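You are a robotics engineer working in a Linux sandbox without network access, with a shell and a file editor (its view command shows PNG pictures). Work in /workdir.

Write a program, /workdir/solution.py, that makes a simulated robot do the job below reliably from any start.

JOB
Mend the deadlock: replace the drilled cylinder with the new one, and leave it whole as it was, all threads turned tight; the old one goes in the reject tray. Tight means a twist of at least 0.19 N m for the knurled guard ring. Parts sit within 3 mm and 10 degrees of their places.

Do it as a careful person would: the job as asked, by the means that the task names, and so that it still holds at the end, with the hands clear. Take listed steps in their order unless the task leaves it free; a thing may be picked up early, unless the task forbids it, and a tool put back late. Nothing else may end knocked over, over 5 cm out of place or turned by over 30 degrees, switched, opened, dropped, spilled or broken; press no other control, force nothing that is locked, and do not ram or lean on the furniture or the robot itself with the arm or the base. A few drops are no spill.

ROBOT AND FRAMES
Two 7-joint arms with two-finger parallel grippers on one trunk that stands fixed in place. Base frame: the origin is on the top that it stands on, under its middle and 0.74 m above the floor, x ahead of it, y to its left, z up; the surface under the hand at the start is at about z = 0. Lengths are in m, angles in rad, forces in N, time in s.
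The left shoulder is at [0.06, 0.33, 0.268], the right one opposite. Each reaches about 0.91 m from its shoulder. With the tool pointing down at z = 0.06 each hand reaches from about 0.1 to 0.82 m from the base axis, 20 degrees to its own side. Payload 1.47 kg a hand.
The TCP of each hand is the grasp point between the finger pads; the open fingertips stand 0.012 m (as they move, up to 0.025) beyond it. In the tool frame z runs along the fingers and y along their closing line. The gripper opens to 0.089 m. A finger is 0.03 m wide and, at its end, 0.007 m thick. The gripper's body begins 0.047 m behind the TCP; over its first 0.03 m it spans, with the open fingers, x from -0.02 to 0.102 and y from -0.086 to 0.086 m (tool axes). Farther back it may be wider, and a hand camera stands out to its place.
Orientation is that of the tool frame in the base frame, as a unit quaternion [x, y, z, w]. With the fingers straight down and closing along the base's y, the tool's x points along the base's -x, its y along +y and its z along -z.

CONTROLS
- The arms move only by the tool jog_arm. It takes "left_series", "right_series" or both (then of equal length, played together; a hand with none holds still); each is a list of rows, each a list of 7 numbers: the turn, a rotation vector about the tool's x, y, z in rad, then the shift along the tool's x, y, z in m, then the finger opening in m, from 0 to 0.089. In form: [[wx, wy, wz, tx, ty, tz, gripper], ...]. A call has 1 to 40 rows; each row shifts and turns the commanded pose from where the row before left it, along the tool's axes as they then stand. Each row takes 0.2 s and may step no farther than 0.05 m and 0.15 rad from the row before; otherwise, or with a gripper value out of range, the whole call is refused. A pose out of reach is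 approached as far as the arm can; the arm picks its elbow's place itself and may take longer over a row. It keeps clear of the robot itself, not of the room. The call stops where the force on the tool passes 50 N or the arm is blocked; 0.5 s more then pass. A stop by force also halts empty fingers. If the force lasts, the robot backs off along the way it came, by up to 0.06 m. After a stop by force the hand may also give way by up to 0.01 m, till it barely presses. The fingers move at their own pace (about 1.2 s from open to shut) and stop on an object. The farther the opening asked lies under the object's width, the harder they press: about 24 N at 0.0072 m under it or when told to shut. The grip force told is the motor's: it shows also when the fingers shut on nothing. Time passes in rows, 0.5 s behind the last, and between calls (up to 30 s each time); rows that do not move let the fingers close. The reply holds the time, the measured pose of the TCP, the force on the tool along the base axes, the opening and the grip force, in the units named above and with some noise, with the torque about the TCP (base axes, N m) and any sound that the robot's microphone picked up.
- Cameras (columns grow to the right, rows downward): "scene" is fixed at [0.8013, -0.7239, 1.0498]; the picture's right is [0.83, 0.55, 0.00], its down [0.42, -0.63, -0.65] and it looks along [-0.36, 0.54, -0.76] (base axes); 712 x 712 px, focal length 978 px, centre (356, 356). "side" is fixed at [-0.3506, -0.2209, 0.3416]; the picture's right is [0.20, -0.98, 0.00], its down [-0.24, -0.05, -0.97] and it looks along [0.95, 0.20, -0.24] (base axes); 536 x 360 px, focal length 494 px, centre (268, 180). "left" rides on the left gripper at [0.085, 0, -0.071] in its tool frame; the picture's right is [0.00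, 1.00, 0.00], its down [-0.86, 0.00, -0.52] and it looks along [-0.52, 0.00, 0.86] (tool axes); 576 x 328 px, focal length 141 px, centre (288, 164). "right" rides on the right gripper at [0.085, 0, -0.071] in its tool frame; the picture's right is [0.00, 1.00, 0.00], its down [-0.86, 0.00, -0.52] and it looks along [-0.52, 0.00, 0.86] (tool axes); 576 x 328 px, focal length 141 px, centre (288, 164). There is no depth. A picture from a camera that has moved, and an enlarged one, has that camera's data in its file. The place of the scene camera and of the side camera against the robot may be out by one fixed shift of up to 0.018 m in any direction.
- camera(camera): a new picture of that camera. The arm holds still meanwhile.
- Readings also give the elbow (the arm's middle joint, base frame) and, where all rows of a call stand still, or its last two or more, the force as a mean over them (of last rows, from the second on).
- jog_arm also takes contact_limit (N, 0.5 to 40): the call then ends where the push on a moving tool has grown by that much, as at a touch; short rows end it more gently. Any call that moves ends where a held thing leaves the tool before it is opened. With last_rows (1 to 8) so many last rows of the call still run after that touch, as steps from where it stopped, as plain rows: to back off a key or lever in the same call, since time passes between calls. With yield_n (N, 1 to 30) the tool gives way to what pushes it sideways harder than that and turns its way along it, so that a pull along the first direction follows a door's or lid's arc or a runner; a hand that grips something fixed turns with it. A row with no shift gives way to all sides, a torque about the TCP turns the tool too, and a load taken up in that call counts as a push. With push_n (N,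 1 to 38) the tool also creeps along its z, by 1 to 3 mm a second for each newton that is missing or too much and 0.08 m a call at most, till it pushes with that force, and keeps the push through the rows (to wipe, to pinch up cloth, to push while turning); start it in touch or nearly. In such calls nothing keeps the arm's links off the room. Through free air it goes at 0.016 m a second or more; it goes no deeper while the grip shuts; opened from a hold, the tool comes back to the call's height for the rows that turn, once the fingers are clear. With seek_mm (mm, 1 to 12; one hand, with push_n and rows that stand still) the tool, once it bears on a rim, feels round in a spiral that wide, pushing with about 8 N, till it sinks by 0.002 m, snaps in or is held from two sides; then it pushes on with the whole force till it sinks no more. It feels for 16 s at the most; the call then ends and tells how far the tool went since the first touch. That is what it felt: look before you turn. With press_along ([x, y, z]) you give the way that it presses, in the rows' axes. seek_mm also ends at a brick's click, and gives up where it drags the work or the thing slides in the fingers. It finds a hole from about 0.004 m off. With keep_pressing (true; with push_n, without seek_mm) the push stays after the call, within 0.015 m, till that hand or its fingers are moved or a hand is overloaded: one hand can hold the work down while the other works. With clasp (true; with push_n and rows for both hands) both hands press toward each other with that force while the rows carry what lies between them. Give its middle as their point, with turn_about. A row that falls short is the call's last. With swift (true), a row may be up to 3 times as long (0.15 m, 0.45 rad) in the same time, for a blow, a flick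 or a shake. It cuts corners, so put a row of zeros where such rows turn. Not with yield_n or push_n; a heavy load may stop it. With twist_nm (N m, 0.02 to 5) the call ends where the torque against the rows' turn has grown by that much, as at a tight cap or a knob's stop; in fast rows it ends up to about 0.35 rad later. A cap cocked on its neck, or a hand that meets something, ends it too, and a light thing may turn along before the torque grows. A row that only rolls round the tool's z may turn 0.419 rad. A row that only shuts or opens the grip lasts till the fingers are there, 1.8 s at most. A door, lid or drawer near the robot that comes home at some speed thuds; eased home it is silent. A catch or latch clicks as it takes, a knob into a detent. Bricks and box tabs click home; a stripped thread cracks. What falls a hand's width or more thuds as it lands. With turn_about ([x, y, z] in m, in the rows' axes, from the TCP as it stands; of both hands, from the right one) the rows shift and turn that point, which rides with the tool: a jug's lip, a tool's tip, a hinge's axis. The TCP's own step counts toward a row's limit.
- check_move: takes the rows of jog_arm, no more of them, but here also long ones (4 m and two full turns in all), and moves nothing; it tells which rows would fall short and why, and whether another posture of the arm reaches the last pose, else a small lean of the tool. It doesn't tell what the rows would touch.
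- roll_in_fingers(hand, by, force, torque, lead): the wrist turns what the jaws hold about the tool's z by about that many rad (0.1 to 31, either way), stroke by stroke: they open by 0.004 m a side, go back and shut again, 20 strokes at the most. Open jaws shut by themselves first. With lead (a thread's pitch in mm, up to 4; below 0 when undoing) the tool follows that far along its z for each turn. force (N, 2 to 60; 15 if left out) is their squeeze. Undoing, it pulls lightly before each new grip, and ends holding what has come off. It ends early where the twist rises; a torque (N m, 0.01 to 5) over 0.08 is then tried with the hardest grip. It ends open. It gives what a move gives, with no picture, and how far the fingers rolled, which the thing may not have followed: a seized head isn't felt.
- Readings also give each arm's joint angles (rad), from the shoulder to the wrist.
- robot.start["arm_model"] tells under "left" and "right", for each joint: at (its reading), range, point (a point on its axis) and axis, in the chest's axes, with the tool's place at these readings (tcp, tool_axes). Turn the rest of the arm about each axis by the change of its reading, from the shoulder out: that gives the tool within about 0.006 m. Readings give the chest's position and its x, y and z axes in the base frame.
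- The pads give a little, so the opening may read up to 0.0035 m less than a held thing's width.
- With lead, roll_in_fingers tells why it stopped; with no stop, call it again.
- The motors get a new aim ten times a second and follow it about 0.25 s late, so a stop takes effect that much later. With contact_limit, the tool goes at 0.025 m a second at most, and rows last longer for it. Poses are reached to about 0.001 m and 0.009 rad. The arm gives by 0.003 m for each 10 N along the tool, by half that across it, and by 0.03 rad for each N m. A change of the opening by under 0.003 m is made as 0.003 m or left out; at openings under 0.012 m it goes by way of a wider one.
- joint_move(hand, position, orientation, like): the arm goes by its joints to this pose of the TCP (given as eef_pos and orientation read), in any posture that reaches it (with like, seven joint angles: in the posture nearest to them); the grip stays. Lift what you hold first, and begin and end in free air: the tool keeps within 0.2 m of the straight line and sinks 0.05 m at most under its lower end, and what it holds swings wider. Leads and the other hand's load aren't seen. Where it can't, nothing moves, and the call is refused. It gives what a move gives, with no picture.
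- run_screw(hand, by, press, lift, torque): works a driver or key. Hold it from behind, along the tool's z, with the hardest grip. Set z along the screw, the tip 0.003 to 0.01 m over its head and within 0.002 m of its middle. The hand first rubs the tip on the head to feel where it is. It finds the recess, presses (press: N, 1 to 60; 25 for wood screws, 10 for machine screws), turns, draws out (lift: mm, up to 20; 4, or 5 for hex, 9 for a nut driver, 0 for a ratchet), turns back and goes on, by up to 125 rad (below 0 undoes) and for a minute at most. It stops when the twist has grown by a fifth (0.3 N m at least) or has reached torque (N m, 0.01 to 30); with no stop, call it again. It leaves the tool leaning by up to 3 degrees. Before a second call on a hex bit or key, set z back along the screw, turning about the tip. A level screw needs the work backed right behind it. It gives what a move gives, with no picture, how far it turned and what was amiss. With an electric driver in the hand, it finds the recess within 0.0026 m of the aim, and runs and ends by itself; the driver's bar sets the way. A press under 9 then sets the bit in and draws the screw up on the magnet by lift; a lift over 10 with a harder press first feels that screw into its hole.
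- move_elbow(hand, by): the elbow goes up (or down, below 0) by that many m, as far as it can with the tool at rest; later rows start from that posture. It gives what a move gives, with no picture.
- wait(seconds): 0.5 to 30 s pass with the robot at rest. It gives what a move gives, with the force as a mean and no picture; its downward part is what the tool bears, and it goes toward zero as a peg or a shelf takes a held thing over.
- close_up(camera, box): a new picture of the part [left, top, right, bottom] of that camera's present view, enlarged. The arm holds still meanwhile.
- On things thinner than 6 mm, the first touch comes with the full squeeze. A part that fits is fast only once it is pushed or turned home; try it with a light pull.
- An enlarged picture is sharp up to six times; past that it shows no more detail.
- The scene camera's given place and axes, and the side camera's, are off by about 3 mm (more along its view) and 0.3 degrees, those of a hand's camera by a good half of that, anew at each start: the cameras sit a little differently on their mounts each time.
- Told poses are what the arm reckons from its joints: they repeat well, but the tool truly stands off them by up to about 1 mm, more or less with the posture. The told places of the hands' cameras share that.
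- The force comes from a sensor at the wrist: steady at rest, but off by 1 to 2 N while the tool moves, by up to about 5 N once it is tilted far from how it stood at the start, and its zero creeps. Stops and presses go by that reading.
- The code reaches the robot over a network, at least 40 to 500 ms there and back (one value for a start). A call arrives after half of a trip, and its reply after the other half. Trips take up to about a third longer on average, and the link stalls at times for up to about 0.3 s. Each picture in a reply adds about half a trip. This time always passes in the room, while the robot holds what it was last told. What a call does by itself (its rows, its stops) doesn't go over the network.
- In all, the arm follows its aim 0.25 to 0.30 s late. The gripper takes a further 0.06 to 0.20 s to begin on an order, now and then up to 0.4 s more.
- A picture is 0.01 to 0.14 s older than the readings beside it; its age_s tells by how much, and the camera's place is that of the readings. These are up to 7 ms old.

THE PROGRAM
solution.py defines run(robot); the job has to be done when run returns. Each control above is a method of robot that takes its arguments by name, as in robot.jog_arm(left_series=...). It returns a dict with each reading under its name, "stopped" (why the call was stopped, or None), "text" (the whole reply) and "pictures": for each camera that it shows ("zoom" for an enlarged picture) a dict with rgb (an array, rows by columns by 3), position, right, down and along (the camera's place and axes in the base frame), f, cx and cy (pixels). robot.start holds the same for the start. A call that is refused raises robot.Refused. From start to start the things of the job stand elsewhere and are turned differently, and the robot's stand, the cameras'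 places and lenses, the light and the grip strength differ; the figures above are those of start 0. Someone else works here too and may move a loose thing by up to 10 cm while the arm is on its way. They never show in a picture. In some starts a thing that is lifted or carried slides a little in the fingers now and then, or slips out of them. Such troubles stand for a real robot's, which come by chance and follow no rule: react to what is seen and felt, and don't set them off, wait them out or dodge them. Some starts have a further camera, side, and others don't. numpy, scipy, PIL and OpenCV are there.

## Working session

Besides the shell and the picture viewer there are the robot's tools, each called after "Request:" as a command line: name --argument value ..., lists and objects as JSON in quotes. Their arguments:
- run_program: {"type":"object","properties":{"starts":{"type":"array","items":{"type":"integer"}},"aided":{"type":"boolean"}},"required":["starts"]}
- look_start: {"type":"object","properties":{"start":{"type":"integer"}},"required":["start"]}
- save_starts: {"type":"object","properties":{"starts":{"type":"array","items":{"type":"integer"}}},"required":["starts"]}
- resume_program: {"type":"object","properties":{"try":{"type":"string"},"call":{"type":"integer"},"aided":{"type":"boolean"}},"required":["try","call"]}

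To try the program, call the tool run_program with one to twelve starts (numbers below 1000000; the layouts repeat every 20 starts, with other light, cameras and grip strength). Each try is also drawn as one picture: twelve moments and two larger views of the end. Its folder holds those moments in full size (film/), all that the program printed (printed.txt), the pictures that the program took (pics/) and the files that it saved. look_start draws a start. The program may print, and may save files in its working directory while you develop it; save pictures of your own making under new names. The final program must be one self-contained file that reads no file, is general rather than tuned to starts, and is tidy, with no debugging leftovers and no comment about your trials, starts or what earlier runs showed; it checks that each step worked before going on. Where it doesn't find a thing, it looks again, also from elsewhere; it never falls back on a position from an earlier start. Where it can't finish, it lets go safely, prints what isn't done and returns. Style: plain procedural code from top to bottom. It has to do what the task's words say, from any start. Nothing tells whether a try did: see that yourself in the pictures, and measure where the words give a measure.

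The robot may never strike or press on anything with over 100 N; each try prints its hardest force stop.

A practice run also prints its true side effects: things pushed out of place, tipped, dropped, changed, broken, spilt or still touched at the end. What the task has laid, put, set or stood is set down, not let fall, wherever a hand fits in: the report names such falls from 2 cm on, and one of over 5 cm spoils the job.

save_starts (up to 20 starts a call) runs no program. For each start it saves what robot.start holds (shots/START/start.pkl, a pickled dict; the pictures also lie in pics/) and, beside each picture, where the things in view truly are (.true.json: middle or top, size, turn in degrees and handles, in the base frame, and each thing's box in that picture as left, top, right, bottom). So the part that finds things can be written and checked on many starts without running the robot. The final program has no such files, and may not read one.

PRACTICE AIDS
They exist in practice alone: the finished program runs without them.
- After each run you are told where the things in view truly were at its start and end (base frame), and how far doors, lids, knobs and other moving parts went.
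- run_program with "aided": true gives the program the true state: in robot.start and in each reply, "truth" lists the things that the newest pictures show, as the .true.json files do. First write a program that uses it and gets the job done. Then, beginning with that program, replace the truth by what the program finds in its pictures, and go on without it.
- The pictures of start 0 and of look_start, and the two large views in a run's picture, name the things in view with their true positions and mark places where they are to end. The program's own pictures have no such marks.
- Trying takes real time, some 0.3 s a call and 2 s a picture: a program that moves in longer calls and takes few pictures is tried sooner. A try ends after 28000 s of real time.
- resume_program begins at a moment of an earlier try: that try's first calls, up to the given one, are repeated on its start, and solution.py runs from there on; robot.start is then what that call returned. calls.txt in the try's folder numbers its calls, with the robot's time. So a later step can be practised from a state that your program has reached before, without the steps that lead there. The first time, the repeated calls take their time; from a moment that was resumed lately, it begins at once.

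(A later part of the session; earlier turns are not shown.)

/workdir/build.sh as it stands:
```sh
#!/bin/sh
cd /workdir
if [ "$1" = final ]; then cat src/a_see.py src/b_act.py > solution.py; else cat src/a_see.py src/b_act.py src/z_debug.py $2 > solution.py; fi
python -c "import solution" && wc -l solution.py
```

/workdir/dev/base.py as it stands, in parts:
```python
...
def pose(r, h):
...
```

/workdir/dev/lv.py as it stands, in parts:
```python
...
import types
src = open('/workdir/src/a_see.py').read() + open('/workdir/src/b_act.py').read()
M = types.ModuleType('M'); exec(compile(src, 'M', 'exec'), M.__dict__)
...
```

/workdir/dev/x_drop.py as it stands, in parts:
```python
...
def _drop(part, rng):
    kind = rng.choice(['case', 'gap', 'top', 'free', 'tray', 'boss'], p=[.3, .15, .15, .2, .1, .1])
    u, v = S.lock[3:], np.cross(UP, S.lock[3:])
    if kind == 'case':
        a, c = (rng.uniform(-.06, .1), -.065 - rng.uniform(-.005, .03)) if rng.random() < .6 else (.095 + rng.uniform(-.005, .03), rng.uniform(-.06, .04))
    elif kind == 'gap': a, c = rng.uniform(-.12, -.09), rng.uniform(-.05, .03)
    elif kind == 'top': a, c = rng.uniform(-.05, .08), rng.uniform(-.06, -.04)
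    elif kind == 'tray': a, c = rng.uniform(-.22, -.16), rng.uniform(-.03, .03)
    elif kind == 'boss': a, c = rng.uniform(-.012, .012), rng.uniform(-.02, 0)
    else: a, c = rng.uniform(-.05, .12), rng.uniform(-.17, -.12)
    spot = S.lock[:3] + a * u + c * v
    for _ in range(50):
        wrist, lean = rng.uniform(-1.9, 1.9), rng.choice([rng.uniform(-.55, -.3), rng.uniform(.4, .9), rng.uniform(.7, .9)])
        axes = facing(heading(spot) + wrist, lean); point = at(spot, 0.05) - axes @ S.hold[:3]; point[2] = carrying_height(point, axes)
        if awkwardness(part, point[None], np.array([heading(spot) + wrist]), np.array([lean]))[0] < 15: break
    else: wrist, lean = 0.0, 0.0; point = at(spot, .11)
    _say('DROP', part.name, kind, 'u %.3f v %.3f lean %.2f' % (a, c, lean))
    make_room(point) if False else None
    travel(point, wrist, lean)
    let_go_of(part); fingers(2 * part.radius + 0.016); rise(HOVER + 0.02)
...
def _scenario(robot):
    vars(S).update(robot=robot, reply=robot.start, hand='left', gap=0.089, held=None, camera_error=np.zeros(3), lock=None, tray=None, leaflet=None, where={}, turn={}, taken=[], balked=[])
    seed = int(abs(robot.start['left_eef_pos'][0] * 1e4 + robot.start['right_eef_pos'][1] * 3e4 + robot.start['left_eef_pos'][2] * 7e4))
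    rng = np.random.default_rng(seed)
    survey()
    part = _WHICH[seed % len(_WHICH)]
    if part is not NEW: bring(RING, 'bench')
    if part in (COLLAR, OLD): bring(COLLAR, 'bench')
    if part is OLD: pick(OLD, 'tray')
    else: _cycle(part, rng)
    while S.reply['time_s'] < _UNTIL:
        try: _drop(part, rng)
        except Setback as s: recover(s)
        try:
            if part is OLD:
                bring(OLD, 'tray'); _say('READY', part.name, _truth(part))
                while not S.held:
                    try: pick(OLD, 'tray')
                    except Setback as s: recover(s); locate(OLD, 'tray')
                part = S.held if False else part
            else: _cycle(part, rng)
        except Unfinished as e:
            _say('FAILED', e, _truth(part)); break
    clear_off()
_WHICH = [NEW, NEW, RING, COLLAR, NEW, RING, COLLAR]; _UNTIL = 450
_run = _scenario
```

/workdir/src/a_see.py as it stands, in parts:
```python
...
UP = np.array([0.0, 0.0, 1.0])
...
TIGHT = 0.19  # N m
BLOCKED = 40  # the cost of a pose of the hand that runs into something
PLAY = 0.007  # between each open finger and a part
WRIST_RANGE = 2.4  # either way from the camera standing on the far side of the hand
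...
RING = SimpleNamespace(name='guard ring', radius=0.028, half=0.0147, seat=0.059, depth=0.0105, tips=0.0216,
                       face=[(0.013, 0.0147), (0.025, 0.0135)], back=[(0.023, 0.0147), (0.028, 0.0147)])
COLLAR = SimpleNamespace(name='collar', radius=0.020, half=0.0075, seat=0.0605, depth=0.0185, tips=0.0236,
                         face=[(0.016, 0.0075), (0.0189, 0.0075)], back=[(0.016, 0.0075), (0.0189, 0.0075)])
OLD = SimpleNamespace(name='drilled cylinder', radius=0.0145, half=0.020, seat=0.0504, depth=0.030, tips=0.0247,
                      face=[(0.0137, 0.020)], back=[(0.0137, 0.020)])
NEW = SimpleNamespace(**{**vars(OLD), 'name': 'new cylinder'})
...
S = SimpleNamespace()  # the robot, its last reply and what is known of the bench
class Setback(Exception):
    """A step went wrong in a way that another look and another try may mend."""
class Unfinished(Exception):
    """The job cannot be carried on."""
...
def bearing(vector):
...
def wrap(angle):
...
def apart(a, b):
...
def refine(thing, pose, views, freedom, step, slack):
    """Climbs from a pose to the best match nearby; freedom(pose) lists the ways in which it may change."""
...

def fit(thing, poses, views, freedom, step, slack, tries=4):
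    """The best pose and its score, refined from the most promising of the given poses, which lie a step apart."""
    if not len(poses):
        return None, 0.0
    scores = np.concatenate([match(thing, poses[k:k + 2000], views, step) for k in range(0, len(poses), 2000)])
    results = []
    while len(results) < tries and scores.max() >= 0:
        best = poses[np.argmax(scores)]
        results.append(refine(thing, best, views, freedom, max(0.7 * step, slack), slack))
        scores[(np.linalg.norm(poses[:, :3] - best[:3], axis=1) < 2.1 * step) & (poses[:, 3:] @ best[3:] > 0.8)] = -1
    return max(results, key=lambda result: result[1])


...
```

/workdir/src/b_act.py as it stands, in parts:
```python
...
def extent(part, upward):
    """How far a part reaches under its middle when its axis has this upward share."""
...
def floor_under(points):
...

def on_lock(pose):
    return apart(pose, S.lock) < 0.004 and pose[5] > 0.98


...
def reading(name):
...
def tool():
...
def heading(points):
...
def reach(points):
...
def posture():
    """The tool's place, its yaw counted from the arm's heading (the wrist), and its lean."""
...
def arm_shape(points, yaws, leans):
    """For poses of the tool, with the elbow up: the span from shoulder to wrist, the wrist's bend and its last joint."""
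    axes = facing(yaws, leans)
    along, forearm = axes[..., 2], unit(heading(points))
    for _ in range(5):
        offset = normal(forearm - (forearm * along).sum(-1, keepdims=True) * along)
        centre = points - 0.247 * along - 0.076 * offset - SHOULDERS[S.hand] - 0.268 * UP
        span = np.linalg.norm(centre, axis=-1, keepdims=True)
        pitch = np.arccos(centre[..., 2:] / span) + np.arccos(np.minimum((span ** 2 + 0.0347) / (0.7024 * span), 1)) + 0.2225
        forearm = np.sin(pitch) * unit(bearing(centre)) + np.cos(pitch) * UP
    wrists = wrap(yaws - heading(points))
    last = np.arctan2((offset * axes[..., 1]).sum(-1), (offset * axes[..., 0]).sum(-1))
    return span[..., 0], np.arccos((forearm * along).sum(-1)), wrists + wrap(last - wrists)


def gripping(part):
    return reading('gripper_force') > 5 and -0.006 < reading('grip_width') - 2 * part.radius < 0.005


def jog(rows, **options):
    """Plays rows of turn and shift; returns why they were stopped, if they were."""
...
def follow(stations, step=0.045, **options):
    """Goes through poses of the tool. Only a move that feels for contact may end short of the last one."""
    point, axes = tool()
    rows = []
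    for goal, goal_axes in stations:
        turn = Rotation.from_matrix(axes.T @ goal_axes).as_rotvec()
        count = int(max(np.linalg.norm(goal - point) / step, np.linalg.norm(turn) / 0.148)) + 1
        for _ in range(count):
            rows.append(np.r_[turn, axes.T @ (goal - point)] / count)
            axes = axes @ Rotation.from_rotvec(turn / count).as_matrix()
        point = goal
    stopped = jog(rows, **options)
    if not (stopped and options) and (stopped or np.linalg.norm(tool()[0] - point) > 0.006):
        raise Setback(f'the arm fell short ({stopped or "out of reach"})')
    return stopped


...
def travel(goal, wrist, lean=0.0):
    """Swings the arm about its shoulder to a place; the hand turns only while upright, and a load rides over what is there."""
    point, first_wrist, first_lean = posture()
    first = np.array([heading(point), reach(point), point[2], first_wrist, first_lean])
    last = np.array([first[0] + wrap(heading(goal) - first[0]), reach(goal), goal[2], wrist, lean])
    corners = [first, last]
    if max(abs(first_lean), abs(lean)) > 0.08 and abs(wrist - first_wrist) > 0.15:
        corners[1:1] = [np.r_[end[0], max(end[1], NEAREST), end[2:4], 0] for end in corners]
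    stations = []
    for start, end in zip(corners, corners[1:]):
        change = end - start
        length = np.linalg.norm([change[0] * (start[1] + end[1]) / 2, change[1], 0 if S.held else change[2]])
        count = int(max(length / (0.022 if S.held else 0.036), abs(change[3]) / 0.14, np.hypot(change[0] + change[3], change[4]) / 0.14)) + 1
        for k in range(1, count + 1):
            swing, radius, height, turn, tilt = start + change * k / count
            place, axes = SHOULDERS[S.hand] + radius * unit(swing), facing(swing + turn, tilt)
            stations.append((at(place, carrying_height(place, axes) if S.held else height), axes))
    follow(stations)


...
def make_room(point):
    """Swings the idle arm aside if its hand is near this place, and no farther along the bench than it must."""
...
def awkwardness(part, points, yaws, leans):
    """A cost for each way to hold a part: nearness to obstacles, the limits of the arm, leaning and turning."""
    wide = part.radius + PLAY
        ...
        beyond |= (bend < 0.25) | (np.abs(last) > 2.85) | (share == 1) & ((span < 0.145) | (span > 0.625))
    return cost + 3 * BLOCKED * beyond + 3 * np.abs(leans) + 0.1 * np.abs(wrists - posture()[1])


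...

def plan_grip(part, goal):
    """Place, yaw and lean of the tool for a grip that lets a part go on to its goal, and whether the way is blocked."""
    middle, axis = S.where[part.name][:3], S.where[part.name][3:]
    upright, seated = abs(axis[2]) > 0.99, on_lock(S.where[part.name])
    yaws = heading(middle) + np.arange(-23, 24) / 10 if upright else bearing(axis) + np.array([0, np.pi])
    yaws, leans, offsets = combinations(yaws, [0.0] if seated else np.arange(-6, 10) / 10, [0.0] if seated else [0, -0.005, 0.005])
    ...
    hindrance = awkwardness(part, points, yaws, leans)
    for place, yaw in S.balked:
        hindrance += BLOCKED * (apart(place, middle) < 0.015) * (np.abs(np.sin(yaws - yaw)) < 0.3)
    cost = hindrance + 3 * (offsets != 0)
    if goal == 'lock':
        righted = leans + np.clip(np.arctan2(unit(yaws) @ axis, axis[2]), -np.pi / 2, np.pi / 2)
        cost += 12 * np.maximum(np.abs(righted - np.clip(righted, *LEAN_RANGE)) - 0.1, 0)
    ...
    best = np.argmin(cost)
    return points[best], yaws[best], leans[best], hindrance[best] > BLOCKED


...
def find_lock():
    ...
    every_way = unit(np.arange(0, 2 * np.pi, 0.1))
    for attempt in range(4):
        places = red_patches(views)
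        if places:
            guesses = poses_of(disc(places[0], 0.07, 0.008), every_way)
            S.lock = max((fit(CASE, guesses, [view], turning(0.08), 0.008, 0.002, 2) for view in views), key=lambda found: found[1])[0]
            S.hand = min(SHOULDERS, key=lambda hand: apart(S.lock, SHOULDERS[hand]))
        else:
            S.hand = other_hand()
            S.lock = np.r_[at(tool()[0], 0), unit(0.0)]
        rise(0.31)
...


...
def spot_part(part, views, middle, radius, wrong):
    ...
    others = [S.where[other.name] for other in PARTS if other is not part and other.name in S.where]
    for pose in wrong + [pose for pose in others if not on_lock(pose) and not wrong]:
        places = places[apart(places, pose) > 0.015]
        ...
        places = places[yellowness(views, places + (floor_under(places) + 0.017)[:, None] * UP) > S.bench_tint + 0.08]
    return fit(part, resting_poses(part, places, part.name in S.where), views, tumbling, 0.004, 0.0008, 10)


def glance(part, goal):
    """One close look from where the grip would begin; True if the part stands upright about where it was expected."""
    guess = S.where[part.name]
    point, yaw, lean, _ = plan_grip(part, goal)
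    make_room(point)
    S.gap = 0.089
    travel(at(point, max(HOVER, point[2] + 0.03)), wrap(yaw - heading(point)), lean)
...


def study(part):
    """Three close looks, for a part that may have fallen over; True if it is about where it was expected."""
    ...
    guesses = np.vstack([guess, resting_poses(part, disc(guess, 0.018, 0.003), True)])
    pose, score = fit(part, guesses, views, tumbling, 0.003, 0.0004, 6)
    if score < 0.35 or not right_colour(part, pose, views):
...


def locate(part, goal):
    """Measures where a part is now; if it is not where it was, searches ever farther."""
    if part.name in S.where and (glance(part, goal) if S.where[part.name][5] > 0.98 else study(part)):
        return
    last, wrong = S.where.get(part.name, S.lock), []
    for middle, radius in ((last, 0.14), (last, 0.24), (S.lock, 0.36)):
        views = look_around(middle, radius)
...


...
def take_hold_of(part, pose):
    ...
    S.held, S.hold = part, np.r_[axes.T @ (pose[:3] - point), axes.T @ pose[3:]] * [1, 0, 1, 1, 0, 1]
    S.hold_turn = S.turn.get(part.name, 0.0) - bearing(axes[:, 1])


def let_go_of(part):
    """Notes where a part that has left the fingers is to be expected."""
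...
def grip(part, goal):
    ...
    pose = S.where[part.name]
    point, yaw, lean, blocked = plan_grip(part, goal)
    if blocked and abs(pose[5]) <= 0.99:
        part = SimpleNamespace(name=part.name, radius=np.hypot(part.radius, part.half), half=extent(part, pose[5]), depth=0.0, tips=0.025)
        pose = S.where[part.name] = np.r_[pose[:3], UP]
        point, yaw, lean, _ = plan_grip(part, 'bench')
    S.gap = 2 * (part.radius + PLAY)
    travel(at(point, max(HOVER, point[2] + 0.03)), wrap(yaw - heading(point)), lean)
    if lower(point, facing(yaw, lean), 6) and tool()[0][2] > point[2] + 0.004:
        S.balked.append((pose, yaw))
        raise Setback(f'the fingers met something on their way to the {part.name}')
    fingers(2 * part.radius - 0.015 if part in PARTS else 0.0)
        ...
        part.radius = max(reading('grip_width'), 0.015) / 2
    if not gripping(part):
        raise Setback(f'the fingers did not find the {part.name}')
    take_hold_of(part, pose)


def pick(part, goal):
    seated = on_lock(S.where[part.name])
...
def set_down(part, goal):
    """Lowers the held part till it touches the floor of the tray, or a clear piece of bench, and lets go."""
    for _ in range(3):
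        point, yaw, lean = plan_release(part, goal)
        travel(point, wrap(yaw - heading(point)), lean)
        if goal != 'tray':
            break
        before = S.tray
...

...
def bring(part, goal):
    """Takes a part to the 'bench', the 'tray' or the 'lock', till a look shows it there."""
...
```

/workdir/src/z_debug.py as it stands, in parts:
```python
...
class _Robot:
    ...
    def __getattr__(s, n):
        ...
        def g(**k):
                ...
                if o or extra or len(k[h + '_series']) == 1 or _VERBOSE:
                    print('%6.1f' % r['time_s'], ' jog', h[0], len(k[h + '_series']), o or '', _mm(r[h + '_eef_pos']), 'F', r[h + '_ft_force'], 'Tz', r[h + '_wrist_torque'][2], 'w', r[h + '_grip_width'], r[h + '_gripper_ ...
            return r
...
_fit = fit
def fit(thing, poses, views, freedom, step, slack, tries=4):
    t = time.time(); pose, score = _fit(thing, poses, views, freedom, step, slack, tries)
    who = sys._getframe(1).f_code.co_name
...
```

```bash
cd /workdir && python - <<'E'
p='src/a_see.py'; s=open(p).read()
s=s.replace('''def fit(thing, poses, views, freedom, step, slack, tries=4):
    """The best pose and its score, refined from the most promising of the given poses, which lie a step apart."""''','''def fit(thing, poses, views, freedom, step, slack, tries=4, credit=lambda thing, pose: 1):
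    """The best pose and its score, refined from the most promising of the given poses, which lie a step apart."""''')
s=s.replace('''        results.append(refine(thing, best, views, freedom, max(0.7 * step, slack), slack))
''','''        pose, score = refine(thing, best, views, freedom, max(0.7 * step, slack), slack)
        results.append((pose, score * credit(thing, pose)))
''')
open(p,'w').write(s)
p='src/z_debug.py'; s=open(p).read()
s=s.replace("def fit(thing, poses, views, freedom, step, slack, tries=4):","def fit(thing, poses, *rest):\n    views = rest[0]").replace("_fit(thing, poses, views, freedom, step, slack, tries)","_fit(thing, poses, *rest)")
s=s.replace("            return r\n        return g","            elif n in ('move_elbow', 'joint_move'): print('%6.1f' % r['time_s'], ' ', n, k, r[S.hand + '_elbow'], r['stopped'])\n            return r\n        return g")
s=s.replace("'q7', r[h + '_joint angles'][6]","'q', r[h + '_joint angles'][4:]")
open(p,'w').write(s)

p='src/b_act.py'; s=open(p).read()
def rep(a,b,n=1):
    global s
    assert s.count(a)==n,(a,s.count(a))
    s=s.replace(a,b)
rep('''def on_lock(pose):''','''def plausibility(part, pose):
    """A part that would hang in the air or sit inside the case is more likely a chance pattern of edges."""
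    lowest = pose[2] - extent(part, pose[5])
    return 1 if apart(pose, S.lock) < 0.035 or min(abs(lowest), abs(lowest - floor_under(pose))) < 0.007 else 0.55


def on_lock(pose):''')
rep('''        raise Setback(f'the arm fell short''','''        S.balked.append((point, bearing(axes[:, 0])))
        raise Setback(f'the arm fell short''')
rep('''    point, first_wrist, first_lean = posture()
    first = np.array(''','''    if reading('elbow')[2] < 0.4:
        S.reply = S.robot.move_elbow(hand=S.hand, by=0.15)
    point, first_wrist, first_lean = posture()
    first = np.array(''')
rep('''    wrists = wrap(yaws - heading(points))
    beyond = np.abs(wrists) > WRIST_RANGE
''','''    for place, yaw in S.balked:
        cost += BLOCKED * (apart(place, points) < 0.025) * (np.abs(wrap(yaws - yaw)) < 0.3)
    wrists = wrap(yaws - heading(points))
    beyond = np.abs(wrists) > WRIST_RANGE
''')
rep('''    return cost + 3 * BLOCKED * beyond +''','''    return cost + BEYOND * beyond +''')
rep('''def plan_grip(part, goal):
    """Place, yaw and lean of the tool for a grip that lets a part go on to its goal, and whether the way is blocked."""
    middle, axis = S.where[part.name][:3], S.where[part.name][3:]
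    upright, seated = abs(axis[2]) > 0.99, on_lock(S.where[part.name])
''','''def plan_grip(part, pose, goal):
    """Place, yaw and lean of the tool for a grip that lets a part go on to its goal, and how awkward that grip is."""
    middle, axis = pose[:3], pose[3:]
    upright, seated = abs(axis[2]) > 0.99, on_lock(pose)
''')
rep('''    for place, yaw in S.balked:
        hindrance += BLOCKED * (apart(place, middle) < 0.015) * (np.abs(np.sin(yaws - yaw)) < 0.3)
''','')
rep("leans[best], hindrance[best] > BLOCKED","leans[best], hindrance[best]")
rep('''    point, yaw, lean, _ = plan_grip(part, goal)
    make_room(point)
''','''    point, yaw, lean, hindrance = plan_grip(part, guess, goal)
    if hindrance > BEYOND:
        return study(part)
    make_room(point)
''')
rep("views, tumbling, 0.004, 0.0008, 10)","views, tumbling, 0.004, 0.0008, 10, plausibility)")
rep("views, tumbling, 0.003, 0.0004, 6)","views, tumbling, 0.003, 0.0004, 6, plausibility)")
rep('''    if part.name in S.where and (glance(part, goal) if S.where[part.name][5] > 0.98 else study(part)):
        return
    last, wrong = S.where.get(part.name, S.lock), []
''','''    last, wrong = S.where.get(part.name, S.lock), list(S.vacant)
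    if part.name in S.where and not any(apart(last, pose) < 0.005 for pose in wrong):
        if glance(part, goal) if last[5] > 0.98 else study(part):
            return
''')
rep('''    point, yaw, lean, blocked = plan_grip(part, goal)
    if blocked and abs(pose[5]) <= 0.99:
''','''    point, yaw, lean, hindrance = plan_grip(part, pose, goal)
    if hindrance > BLOCKED and abs(pose[5]) <= 0.99:
''')
rep('''        pose = S.where[part.name] = np.r_[pose[:3], UP]
        point, yaw, lean, _ = plan_grip(part, 'bench')
''','''        pose = np.r_[pose[:3], UP]
        point, yaw, lean, hindrance = plan_grip(part, pose, 'bench')
    if hindrance > BEYOND:
        raise Unfinished(f'the {part.name} is out of reach')
''')
rep('''        S.balked.append((pose, yaw))
''','''        S.balked += [(point, yaw), (point, yaw + np.pi)]
''')
rep('''    if not gripping(part):
        raise Setback(f'the fingers did not find the {part.name}')
    take_hold_of(part, pose)
''','''    if not gripping(part):
        if reading('grip_width') < 2 * part.radius - 0.012 and not on_lock(pose):
            S.vacant.append(pose)
        raise Setback(f'the fingers did not find the {part.name}')
    take_hold_of(part, pose)
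''')
open(p,'w').write(s)
E
grep -n "S.taken\|balked" src/b_act.py dev/*.py | cut -c1-170
```

```text
src/b_act.py:53:    return found + [block(place, radius=0.04, top=0.04) for place in S.taken]
src/b_act.py:153:        S.balked.append((point, bearing(axes[:, 0])))
src/b_act.py:242:    for place, yaw in S.balked:
src/b_act.py:649:        S.balked += [(point, yaw), (point, yaw + np.pi)]
src/b_act.py:695:    S.taken.append(point + offset)
src/b_act.py:822:                   lock=None, tray=None, leaflet=None, where={}, turn={}, taken=[], balked=[])
dev/lv.py:11:    vars(M.S).update(e['state']); M.S.where = e['where']; M.S.taken = []
dev/x_drop.py:43:    vars(S).update(robot=robot, reply=robot.start, hand='left', gap=0.089, held=None, camera_error=np.zeros(3), lock=None, tray=None, leaflet=None, where
dev/x_kin.py:4:    vars(S).update(robot=robot, reply=robot.start, hand='right', gap=0.089, held=None, camera_error=np.zeros(3), lock=None, tray=None, leaflet=None, where=
```

```bash
cd /workdir && python - <<'E'
p='src/a_see.py'; s=open(p).read()
s=s.replace("BLOCKED = 40  # the cost of a pose of the hand that runs into something","BLOCKED, BEYOND = 40, 1000  # the cost of a pose of the hand that runs into something, and of one that the arm cannot take")
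open(p,'w').write(s)
p='src/b_act.py'; s=open(p).read()
def rep(a,b,n=1):
    global s
    assert s.count(a)==n,(a,s.count(a))
    s=s.replace(a,b)
rep('''    S.hold_turn = S.turn.get(part.name, 0.0) - bearing(axes[:, 1])
''','''    S.hold_turn, S.vacant = S.turn.get(part.name, 0.0) - bearing(axes[:, 1]), []
''')
rep('''    last, wrong = S.where.get(part.name, S.lock), list(S.vacant)
    if part.name in S.where and not any(apart(last, pose) < 0.005 for pose in wrong):
''','''    last, wrong = S.where.get(part.name, S.lock), []
    if part.name in S.where and not any(apart(last, pose) < 0.005 for pose in S.vacant):
''')
rep('''    for pose in wrong + [pose for pose in others''','''    for pose in wrong + S.vacant + [pose for pose in others''')
rep("taken=[], balked=[])","taken=[], vacant=[], balked=[])")
rep('''    for _ in range(3):
        try:
            if S.held:
                set_down(S.held, 'bench')
''','''    for attempt in range(4):
        try:
            if S.held and attempt < 2:
                set_down(S.held, 'bench')
            elif S.held:
                point, axes = tool()
                jog([np.r_[0, 0, 0, -0.005 * axes[2]]] * int(point[2] / 0.005), contact_limit=5)
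                let_go_of(S.held)
''')
open(p,'w').write(s)
for p in ('dev/x_drop.py','dev/x_kin.py'):
    s=open(p).read(); s=s.replace("taken=[], balked=[]","taken=[], vacant=[], balked=[]"); open(p,'w').write(s)
s=open('dev/lv.py').read(); s=s.replace("M.S.taken = []","M.S.taken = []; M.S.vacant = []; M.S.balked = []"); open('dev/lv.py','w').write(s)
s=open('dev/x_drop.py').read()
s=s.replace("        if awkwardness(part, point[None]","        if reach(point) > 0.2 and awkwardness(part, point[None]")
s=s.replace("    if part is not NEW: bring(RING, 'bench')\n    if part in (COLLAR, OLD): bring(COLLAR, 'bench')","    if part is not NEW: bring(RING, 'bench')\n    if part in (COLLAR, OLD): bring(COLLAR, 'bench')")
s=s.replace("    kind = rng.choice(['case', 'gap', 'top', 'free', 'tray', 'boss'], p=[.3, .15, .15, .2, .1, .1])","    kind = rng.choice(['case', 'gap', 'top', 'free', 'tray', 'boss'], p=[.35, .15, .15, .25, .1, 0] if part is NEW else [.3, .1, .2, .2, .1, .1])")
s=s.replace("rng.choice([rng.uniform(-.55, -.3), rng.uniform(.4, .9), rng.uniform(.7, .9)])","rng.choice([rng.uniform(-.55, -.3), rng.uniform(.3, .7), rng.uniform(-.2, .2)])")
s=s.replace("_UNTIL = 450","_UNTIL = 480")
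open('dev/x_drop.py','w').write(s)
E
./build.sh dev dev/x_drop.py
```

```text
1249 solution.py
```

Request:
run_program --starts '[20,21,22,23,24,25,28,30,31,32,34,37]' --aided true

```text
start 20: the program ran to its end; ended at 609 s after 260 calls; force stops 0; side effects: door scrap was pushed out of place; picture: runs/014_start20/film.png
truly, at the start (base frame, m): new cylinder middle [0.477, -0.18, 0.02], turned -101.0 degrees; knurled guard ring middle [0.45, -0.05, 0.059], turned 0.0 degrees; drilled cylinder middle [0.45, -0.052, 0.05], turned 0.0 degrees; door scrap top [0.25, -0.055, 0.004], turned 0.0 degrees; leaflet middle [0.536, 0.221, 0.133], turned -20.0 degrees; reject tray middle [0.25, -0.055, 0.015], turned 0.0 degrees
truly, at the end (base frame, m): new cylinder middle [0.476, -0.14, 0.014], turned 158.0 degrees; hardened steel collar middle [0.45, -0.052, 0.061], turned 0.0 degrees; knurled guard ring middle [0.375, -0.199, 0.015], turned -141.0 degrees; drilled cylinder middle [0.45, -0.052, 0.05], turned 0.0 degrees; door scrap top [0.348, 0.111, 0.004], turned -6.0 degrees; leaflet middle [0.536, 0.221, 0.133], turned -20.0 degrees; reject tray middle [0.348, 0.111, 0.015], turned -6.0 degrees
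  -199.3  110.1] dir 114.0 tilt 7.2 ERR [ 1.  -0.3  0.1] yaw -141.0 tilt 7 n=132 0.2s
 570.9   fit check_hold guard ring s=0.68 [ 375.  -199.4  110.3] dir 114.0 tilt 7.6 ERR [ 1.  -0.4  0.3] yaw -141.0 tilt 7 n=1188 0.3s
 570.9    check_hold news 0.8 hold [-0.4  0.  13.6] tilt 61.6
 576.9  jog r 20 {'contact_limit': 3} [ 379.8 -209.9   25.8] F [-3.1, -0.1, -0.5] Tz -0.45 w 0.0547 23.9 q [0.876, 1.175, -2.786] stopped in row 20 (right hand): the force on the tool changed by as much as was asked
 578.2  jog r 1  [ 379.8 -209.9   25.8] F [-3.0, -0.1, 1.7] Tz -0.44 w 0.0704 0.1 q [0.876, 1.175, -2.786] 
 580.0    plan_grip [ 375.3 -200.    25.2] wrist 1.60 lean 0.00 BLOCKED
 582.3   fit glance guard ring s=0.71 [ 376.1 -201.5   14.8] dir 0.0 tilt 0.0 ERR [ 1.1 -1.5 -0.2] yaw -140.0 tilt 0 n=489 0.1s
 582.3 PICK guard ring lock
 582.3    plan_grip [ 376.2 -201.5   25.2] wrist 1.60 lean 0.00 BLOCKED
 584.5  jog r 1  [ 376.5 -200.6  114.5] F [-0.1, -0.2, 0.1] Tz -0.01 w 0.0704 0.1 q [0.129, 0.733, -1.696] 
 588.9  jog r 18 {'contact_limit': 6} [ 376.1 -200.8   24.7] F [-0.4, 0.0, 0.3] Tz -0.01 w 0.0704 0.0 q [-0.042, 0.389, -1.566] 
 590.4  jog r 1  [ 376.1 -201.    24.6] F [-0.2, 0.2, 0.2] Tz -0.02 w 0.0547 23.7 q [-0.021, 0.389, -1.59] 
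 594.2   fit check_hold guard ring s=0.64 [451.6 -50.4 101.4] dir 117.7 tilt 0.3 ERR [ 0.6 -0.4  0.4] yaw -127.0 tilt 0 n=132 0.2s
 594.2   fit check_hold guard ring s=0.65 [451.6 -50.3 101.4] dir 94.8 tilt 0.1 ERR [ 0.6 -0.3  0.4] yaw -127.0 tilt 0 n=1188 0.2s
 594.2    check_hold news 0.6 hold [-0.1  0.   9.5] tilt 0.4
 594.2 READY guard ring after 129 s ([0.451, -0.05, 0.101], -127.0, 0)
 594.2 SET_DOWN guard ring bench
 594.2    plan_release [ 375.6 -200.2   24.2] wrist 1.60 lean 0.01
 598.3   fit check_hold guard ring s=0.62 [ 375.3 -200.    59.7] dir -123.7 tilt 0.2 ERR [0.3 0.  0.7] yaw -140.0 tilt 0 n=132 0.2s
 598.3   fit check_hold guard ring s=0.62 [ 375.3 -200.    59.7] dir -123.7 tilt 0.2 ERR [0.3 0.  0.7] yaw -140.0 tilt 0 n=1188 0.3s
 598.3    check_hold news 0.6 hold [0.4 0.2 9.6] tilt 0.4
 602.3  jog r 10 {'contact_limit': 3} [ 375.1 -200.2   24.3] F [0.0, 0.0, -2.1] Tz -0.02 w 0.0547 23.5 q [-0.016, 0.387, -1.587] stopped in row 10 (right hand): the force on the tool changed by as much as was asked
 603.6  jog r 1  [ 375.6 -199.9   24.4] F [-0.1, 0.0, 0.1] Tz -0.02 w 0.0704 0.0 q [-0.017, 0.389, -1.587] 
 606.8  jog r 1  [ 375.  -199.4  114.7] F [-0.3, -0.2, 0.0] Tz -0.02 w 0.0887 0.0 q [0.141, 0.737, -1.703]

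start 21: the program ran to its end; ended at 563 s after 230 calls; force stops 0; side effects: none; picture: runs/014_start21/film.png
truly, at the start (base frame, m): new cylinder middle [0.362, -0.376, 0.02], turned 28.0 degrees; knurled guard ring middle [0.283, -0.212, 0.059], turned -45.0 degrees; drilled cylinder middle [0.282, -0.213, 0.05], turned -45.0 degrees; door scrap top [0.138, -0.074, 0.004], turned -45.0 degrees; leaflet middle [0.544, -0.127, 0.133], turned -57.0 degrees; reject tray middle [0.138, -0.074, 0.015], turned -45.0 degrees
truly, at the end (base frame, m): new cylinder middle [0.406, -0.339, 0.02], turned -71.0 degrees; knurled guard ring middle [0.283, -0.212, 0.059], turned -45.0 degrees; drilled cylinder middle [0.282, -0.213, 0.05], turned -45.0 degrees; door scrap top [0.138, -0.074, 0.004], turned -45.0 degrees; leaflet middle [0.544, -0.127, 0.133], turned -57.0 degrees; reject tray middle [0.138, -0.074, 0.015], turned -45.0 degrees
 531.3  jog r 1  [ 409.  -335.4  115.8] F [0.3, 0.3, -0.1] Tz 0.01 w 0.0432 0.0 q [0.63, 0.88, -1.482] 
 535.0  jog r 14 {'contact_limit': 6} [ 408.6 -335.6   50.4] F [0.1, 0.3, 0.1] Tz 0.01 w 0.0432 0.2 q [0.571, 0.579, -1.417] 
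 536.8  jog r 1  [ 408.7 -335.7   50.5] F [0.4, 0.0, 0.0] Tz 0.01 w 0.0288 25.2 q [0.571, 0.579, -1.417] 
 544.1   fit check_hold new cylinder s=0.61 [ 282.  -212.1  107. ] dir 155.9 tilt 0.3 ERR [-0.1  0.9 -0. ] yaw -46.0 tilt 0 n=132 0.1s
 544.1   fit check_hold new cylinder s=0.63 [ 282. -212.  107.] dir -156.0 tilt 0.4 ERR [-0.1  1.  -0. ] yaw -46.0 tilt 0 n=1188 0.2s
 544.1   fit keyway_turn keyway s=0.83 [ 282.  -211.9  127. ] dir -46.1 tilt 90.0 ERR [-0.1  1.1 20. ] yaw -46.0 tilt 0 n=79 0.0s
 544.1    check_hold news 2.0 hold [ 0.2  0.5 32.2] tilt 0.1
 546.7   move_elbow {'hand': 'right', 'by': 0.15} [-0.1309, -0.239, 0.477] None
 547.8  jog r 1  [ 283.8 -211.2  141.9] F [0.5, 0.5, -2.1] Tz 0.0 w 0.0288 24.7 q [0.667, 1.148, 1.698] 
 547.8   fit check_hold new cylinder s=0.61 [ 282.9 -211.1  109.4] dir -15.0 tilt 0.3 ERR [-0.2  0.9  0.4] yaw -45.0 tilt 0 n=132 0.4s
 547.8   fit check_hold new cylinder s=0.62 [ 282.9 -211.1  109.4] dir -29.0 tilt 0.3 ERR [-0.2  0.9  0.4] yaw -45.0 tilt 0 n=1188 0.4s
 547.8   fit keyway_turn keyway s=0.84 [ 283.  -210.8  129.4] dir -44.1 tilt 90.0 ERR [-0.1  1.1 20.4] yaw -45.0 tilt 0 n=79 0.1s
 547.8    check_hold news 0.6 hold [ 0.   0.8 32.5] tilt 0.1
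 547.8 READY new cylinder after 234 s ([0.282, -0.213, 0.109], -45.0, 0)
 547.8 SET_DOWN new cylinder bench
 547.8    plan_release [ 408.8 -337.2   52.5] wrist -2.20 lean 0.00
 551.9   fit check_hold new cylinder s=0.64 [ 408.  -336.7   67.1] dir 157.4 tilt 0.4 ERR [-0.4 -0.2  0.1] yaw -71.0 tilt 0 n=132 0.2s
 551.9   fit check_hold new cylinder s=0.65 [ 408.1 -336.6   66.9] dir 179.3 tilt 0.5 ERR [-0.3 -0.1 -0.1] yaw -71.0 tilt 0 n=1188 0.1s
 551.9   fit keyway_turn keyway s=0.83 [ 408.1 -336.4   87.1] dir -69.9 tilt 90.0 ERR [-0.4  0.1 20.1] yaw -71.0 tilt 0 n=79 0.0s
 551.9    check_hold news 1.0 hold [ 0.8  1.1 32.1] tilt 0.1
 556.2  jog r 11 {'contact_limit': 3} [ 407.8 -338.    52.3] F [0.3, 0.4, -1.7] Tz 0.0 w 0.0288 24.9 q [0.328, 0.529, 1.957] stopped in row 11 (right hand): the force on the tool changed by as much as was asked
 557.7  jog r 1  [ 408.1 -338.1   52.5] F [0.3, 0.4, 0.1] Tz 0.01 w 0.0432 0.1 q [0.328, 0.529, 1.957] 
 561.0  jog r 1  [ 408.4 -337.7  114.8] F [0.3, 0.5, -0.2] Tz 0.0 w 0.0632 0.0 q [0.513, 0.824, 1.805]

start 22: the program ran to its end; ended at 609 s after 272 calls; force stops 0; side effects: none; picture: runs/014_start22/film.png
truly, at the start (base frame, m): new cylinder middle [0.36, -0.333, 0.02], turned -19.0 degrees; knurled guard ring middle [0.283, -0.212, 0.059], turned -45.0 degrees; drilled cylinder middle [0.282, -0.213, 0.05], turned -45.0 degrees; door scrap top [0.138, -0.074, 0.004], turned -45.0 degrees; leaflet middle [0.453, -0.082, 0.133], turned -48.0 degrees; reject tray middle [0.138, -0.074, 0.015], turned -45.0 degrees
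truly, at the end (base frame, m): 
nch
 565.4    plan_release [254.  -62.1  28.4] wrist 2.19 lean -0.41
 566.3  jog r 1  [253.2 -62.4  79.8] F [-0.3, -0.8, -3.2] Tz 0.05 w 0.0549 25.3 q [-0.298, 0.344, -1.716] 
 566.3   fit check_hold guard ring s=0.48 [256.3 -62.3  65.7] dir 124.3 tilt 179.8 ERR [-0.7  0.7  0.7] yaw -136.0 tilt 179 n=132 0.2s
 566.3   fit check_hold guard ring s=0.50 [259.9 -62.7  64.8] dir 7.3 tilt 179.0 ERR [ 2.9  0.3 -0.2] yaw -136.0 tilt 179 n=1188 0.3s
 566.3    check_hold news 1.3 hold [ 2.7  0.1 14.2] tilt 156.4
 570.0  jog r 12 {'contact_limit': 3} [254.2 -61.5  29.3] F [-0.4, -0.5, -3.1] Tz 0.04 w 0.0549 26.4 q [-0.654, 0.145, -1.388] stopped in row 12 (right hand): the force on the tool changed by as much as was asked
 571.2  jog r 1  [254.6 -61.8  29.1] F [-0.6, -0.6, -1.0] Tz 0.04 w 0.0705 0.1 q [-0.656, 0.143, -1.389] 
 572.8 LOOK_AROUND [257.5 -61.4  14.7] 0.04
 574.1  jog r 1  [254.8 -61.9 120.5] F [-0.4, -0.5, -1.1] Tz 0.03 w 0.0888 0.1 q [-0.206, 0.504, -1.836] 
 582.9   fit study guard ring s=0.60 [259.2 -62.5  15.3] dir 90.0 tilt 179.7 ERR [ 1.2 -0.5 -0.7] yaw -135.0 tilt 180 n=1963 1.6s
 582.9 PICK guard ring lock
 582.9    plan_grip [253.8 -62.4  28.2] wrist 2.19 lean -0.40 BLOCKED
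 596.5  jog r 18 {'contact_limit': 6} [253.5 -62.3  28.7] F [-0.6, -1.1, -1.4] Tz 0.09 w 0.0699 0.0 q [-0.682, 0.164, -1.377] 
 598.1  jog r 1  [254.5 -62.2  28.3] F [-0.4, -0.7, -0.9] Tz 0.07 w 0.0549 25.8 q [-0.684, 0.164, -1.379] 
 599.3 SET_DOWN guard ring bench
 599.3    plan_release [253.7 -62.1  27.7] wrist 2.19 lean -0.40
 600.2  jog r 1  [254.5 -61.7  77.6] F [-0.5, -1.0, -3.0] Tz 0.07 w 0.0549 25.7 q [-0.349, 0.347, -1.688] 
 600.2   fit check_hold guard ring s=0.54 [259.6 -61.7  63.9] dir 91.2 tilt 179.9 ERR [ 0.6  0.3 -0.1] yaw -135.0 tilt 180 n=132 0.2s
 600.2   fit check_hold guard ring s=0.54 [259.6 -61.7  63.9] dir 91.2 tilt 179.9 ERR [ 0.6  0.3 -0.1] yaw -135.0 tilt 180 n=1188 0.3s
 600.2    check_hold news 0.8 hold [ 0.6  0.  14.6] tilt 157.2
 603.7  jog r 11 {'contact_limit': 3} [253.7 -61.5  28.7] F [-0.4, -0.9, -3.2] Tz 0.05 w 0.0549 26.1 q [-0.792, 0.183, -1.304] stopped in row 11 (right hand): the force on the tool changed by as much as was asked
 604.9  jog r 1  [253.7 -61.5  28.7] F [-0.5, -0.8, -1.0] Tz 0.05 w 0.0705 0.0 q [-0.794, 0.183, -1.304] 
 606.5 FAILED the guard ring could not be brought to the lock ([0.258, -0.062, 0.017], -135.0, 180)
 607.6  jog r 1  [253.7 -61.9 114.6] F [-0.5, -1.1, -1.1] Tz 0.07 w 0.0888 0.1 q [-0.22, 0.494, -1.827]

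start 23: the program ran to its end; ended at 500 s after 210 calls; force stops 0; side effects: none; picture: runs/014_start23/film.png
truly, at the start (base frame, m): new cylinder middle [0.433, -0.316, 0.02], turned -38.0 degrees; knurled guard ring middle [0.283, -0.212, 0.059], turned -45.0 degrees; drilled cylinder middle [0.282, -0.213, 0.05], turned -45.0 degrees; door scrap top [0.138, -0.074, 0.004], turned -45.0 degrees; leaflet middle [0.491, -0.012, 0.133], turned -35.0 degrees; reject tray middle [0.138, -0.074, 0.015], turned -45.0 degrees
truly, at the end (base frame, m): new cylinder middle [0.434, -0.32, 0.014], turned 163.0 degrees; knurled guard ring middle [0.283, -0.212, 0.059], turned -45.0 degrees; drilled cylinder middle [0.282, -0.213, 0.05], turned -45.0 degrees; door scrap top [0.138, -0.074, 0.004], turned -45.0 degrees; leaflet middle [0.491, -0.012, 0.133], turned -35.0 degrees; reject tray middle [0.138, -0.074, 0.015], turned -45.0 degrees
    plan_grip [  64.6 -238.5   29.6] wrist 1.98 lean 0.90 BLOCKED
 431.0    plan_grip [  52.9 -234.1   31.6] wrist -0.76 lean -0.60 BLOCKED
the arm fell short (out of reach); trying again
 438.9  jog r 1  [  52.8 -223.9  114.2] F [0.1, 0.1, 1.0] Tz 0.01 w 0.0797 0.1 q [0.342, 1.468, 0.099] 
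 439.8  jog r 1  [  52.3 -224.8  125.4] F [0.5, -0.3, 0.6] Tz -0.03 w 0.0797 0.0 q [0.33, 1.522, 0.103] 
 439.8 LOOK_AROUND [  42.4 -246.8   14.8] 0.04
 452.2   fit study new cylinder s=0.43 [  42.2 -246.8   15. ] dir -160.0 tilt 93.3 ERR [ 0.2 -0.8 -1. ] yaw 107.0 tilt 90 n=982 1.3s
 452.2    colour new cylinder 0.43 True
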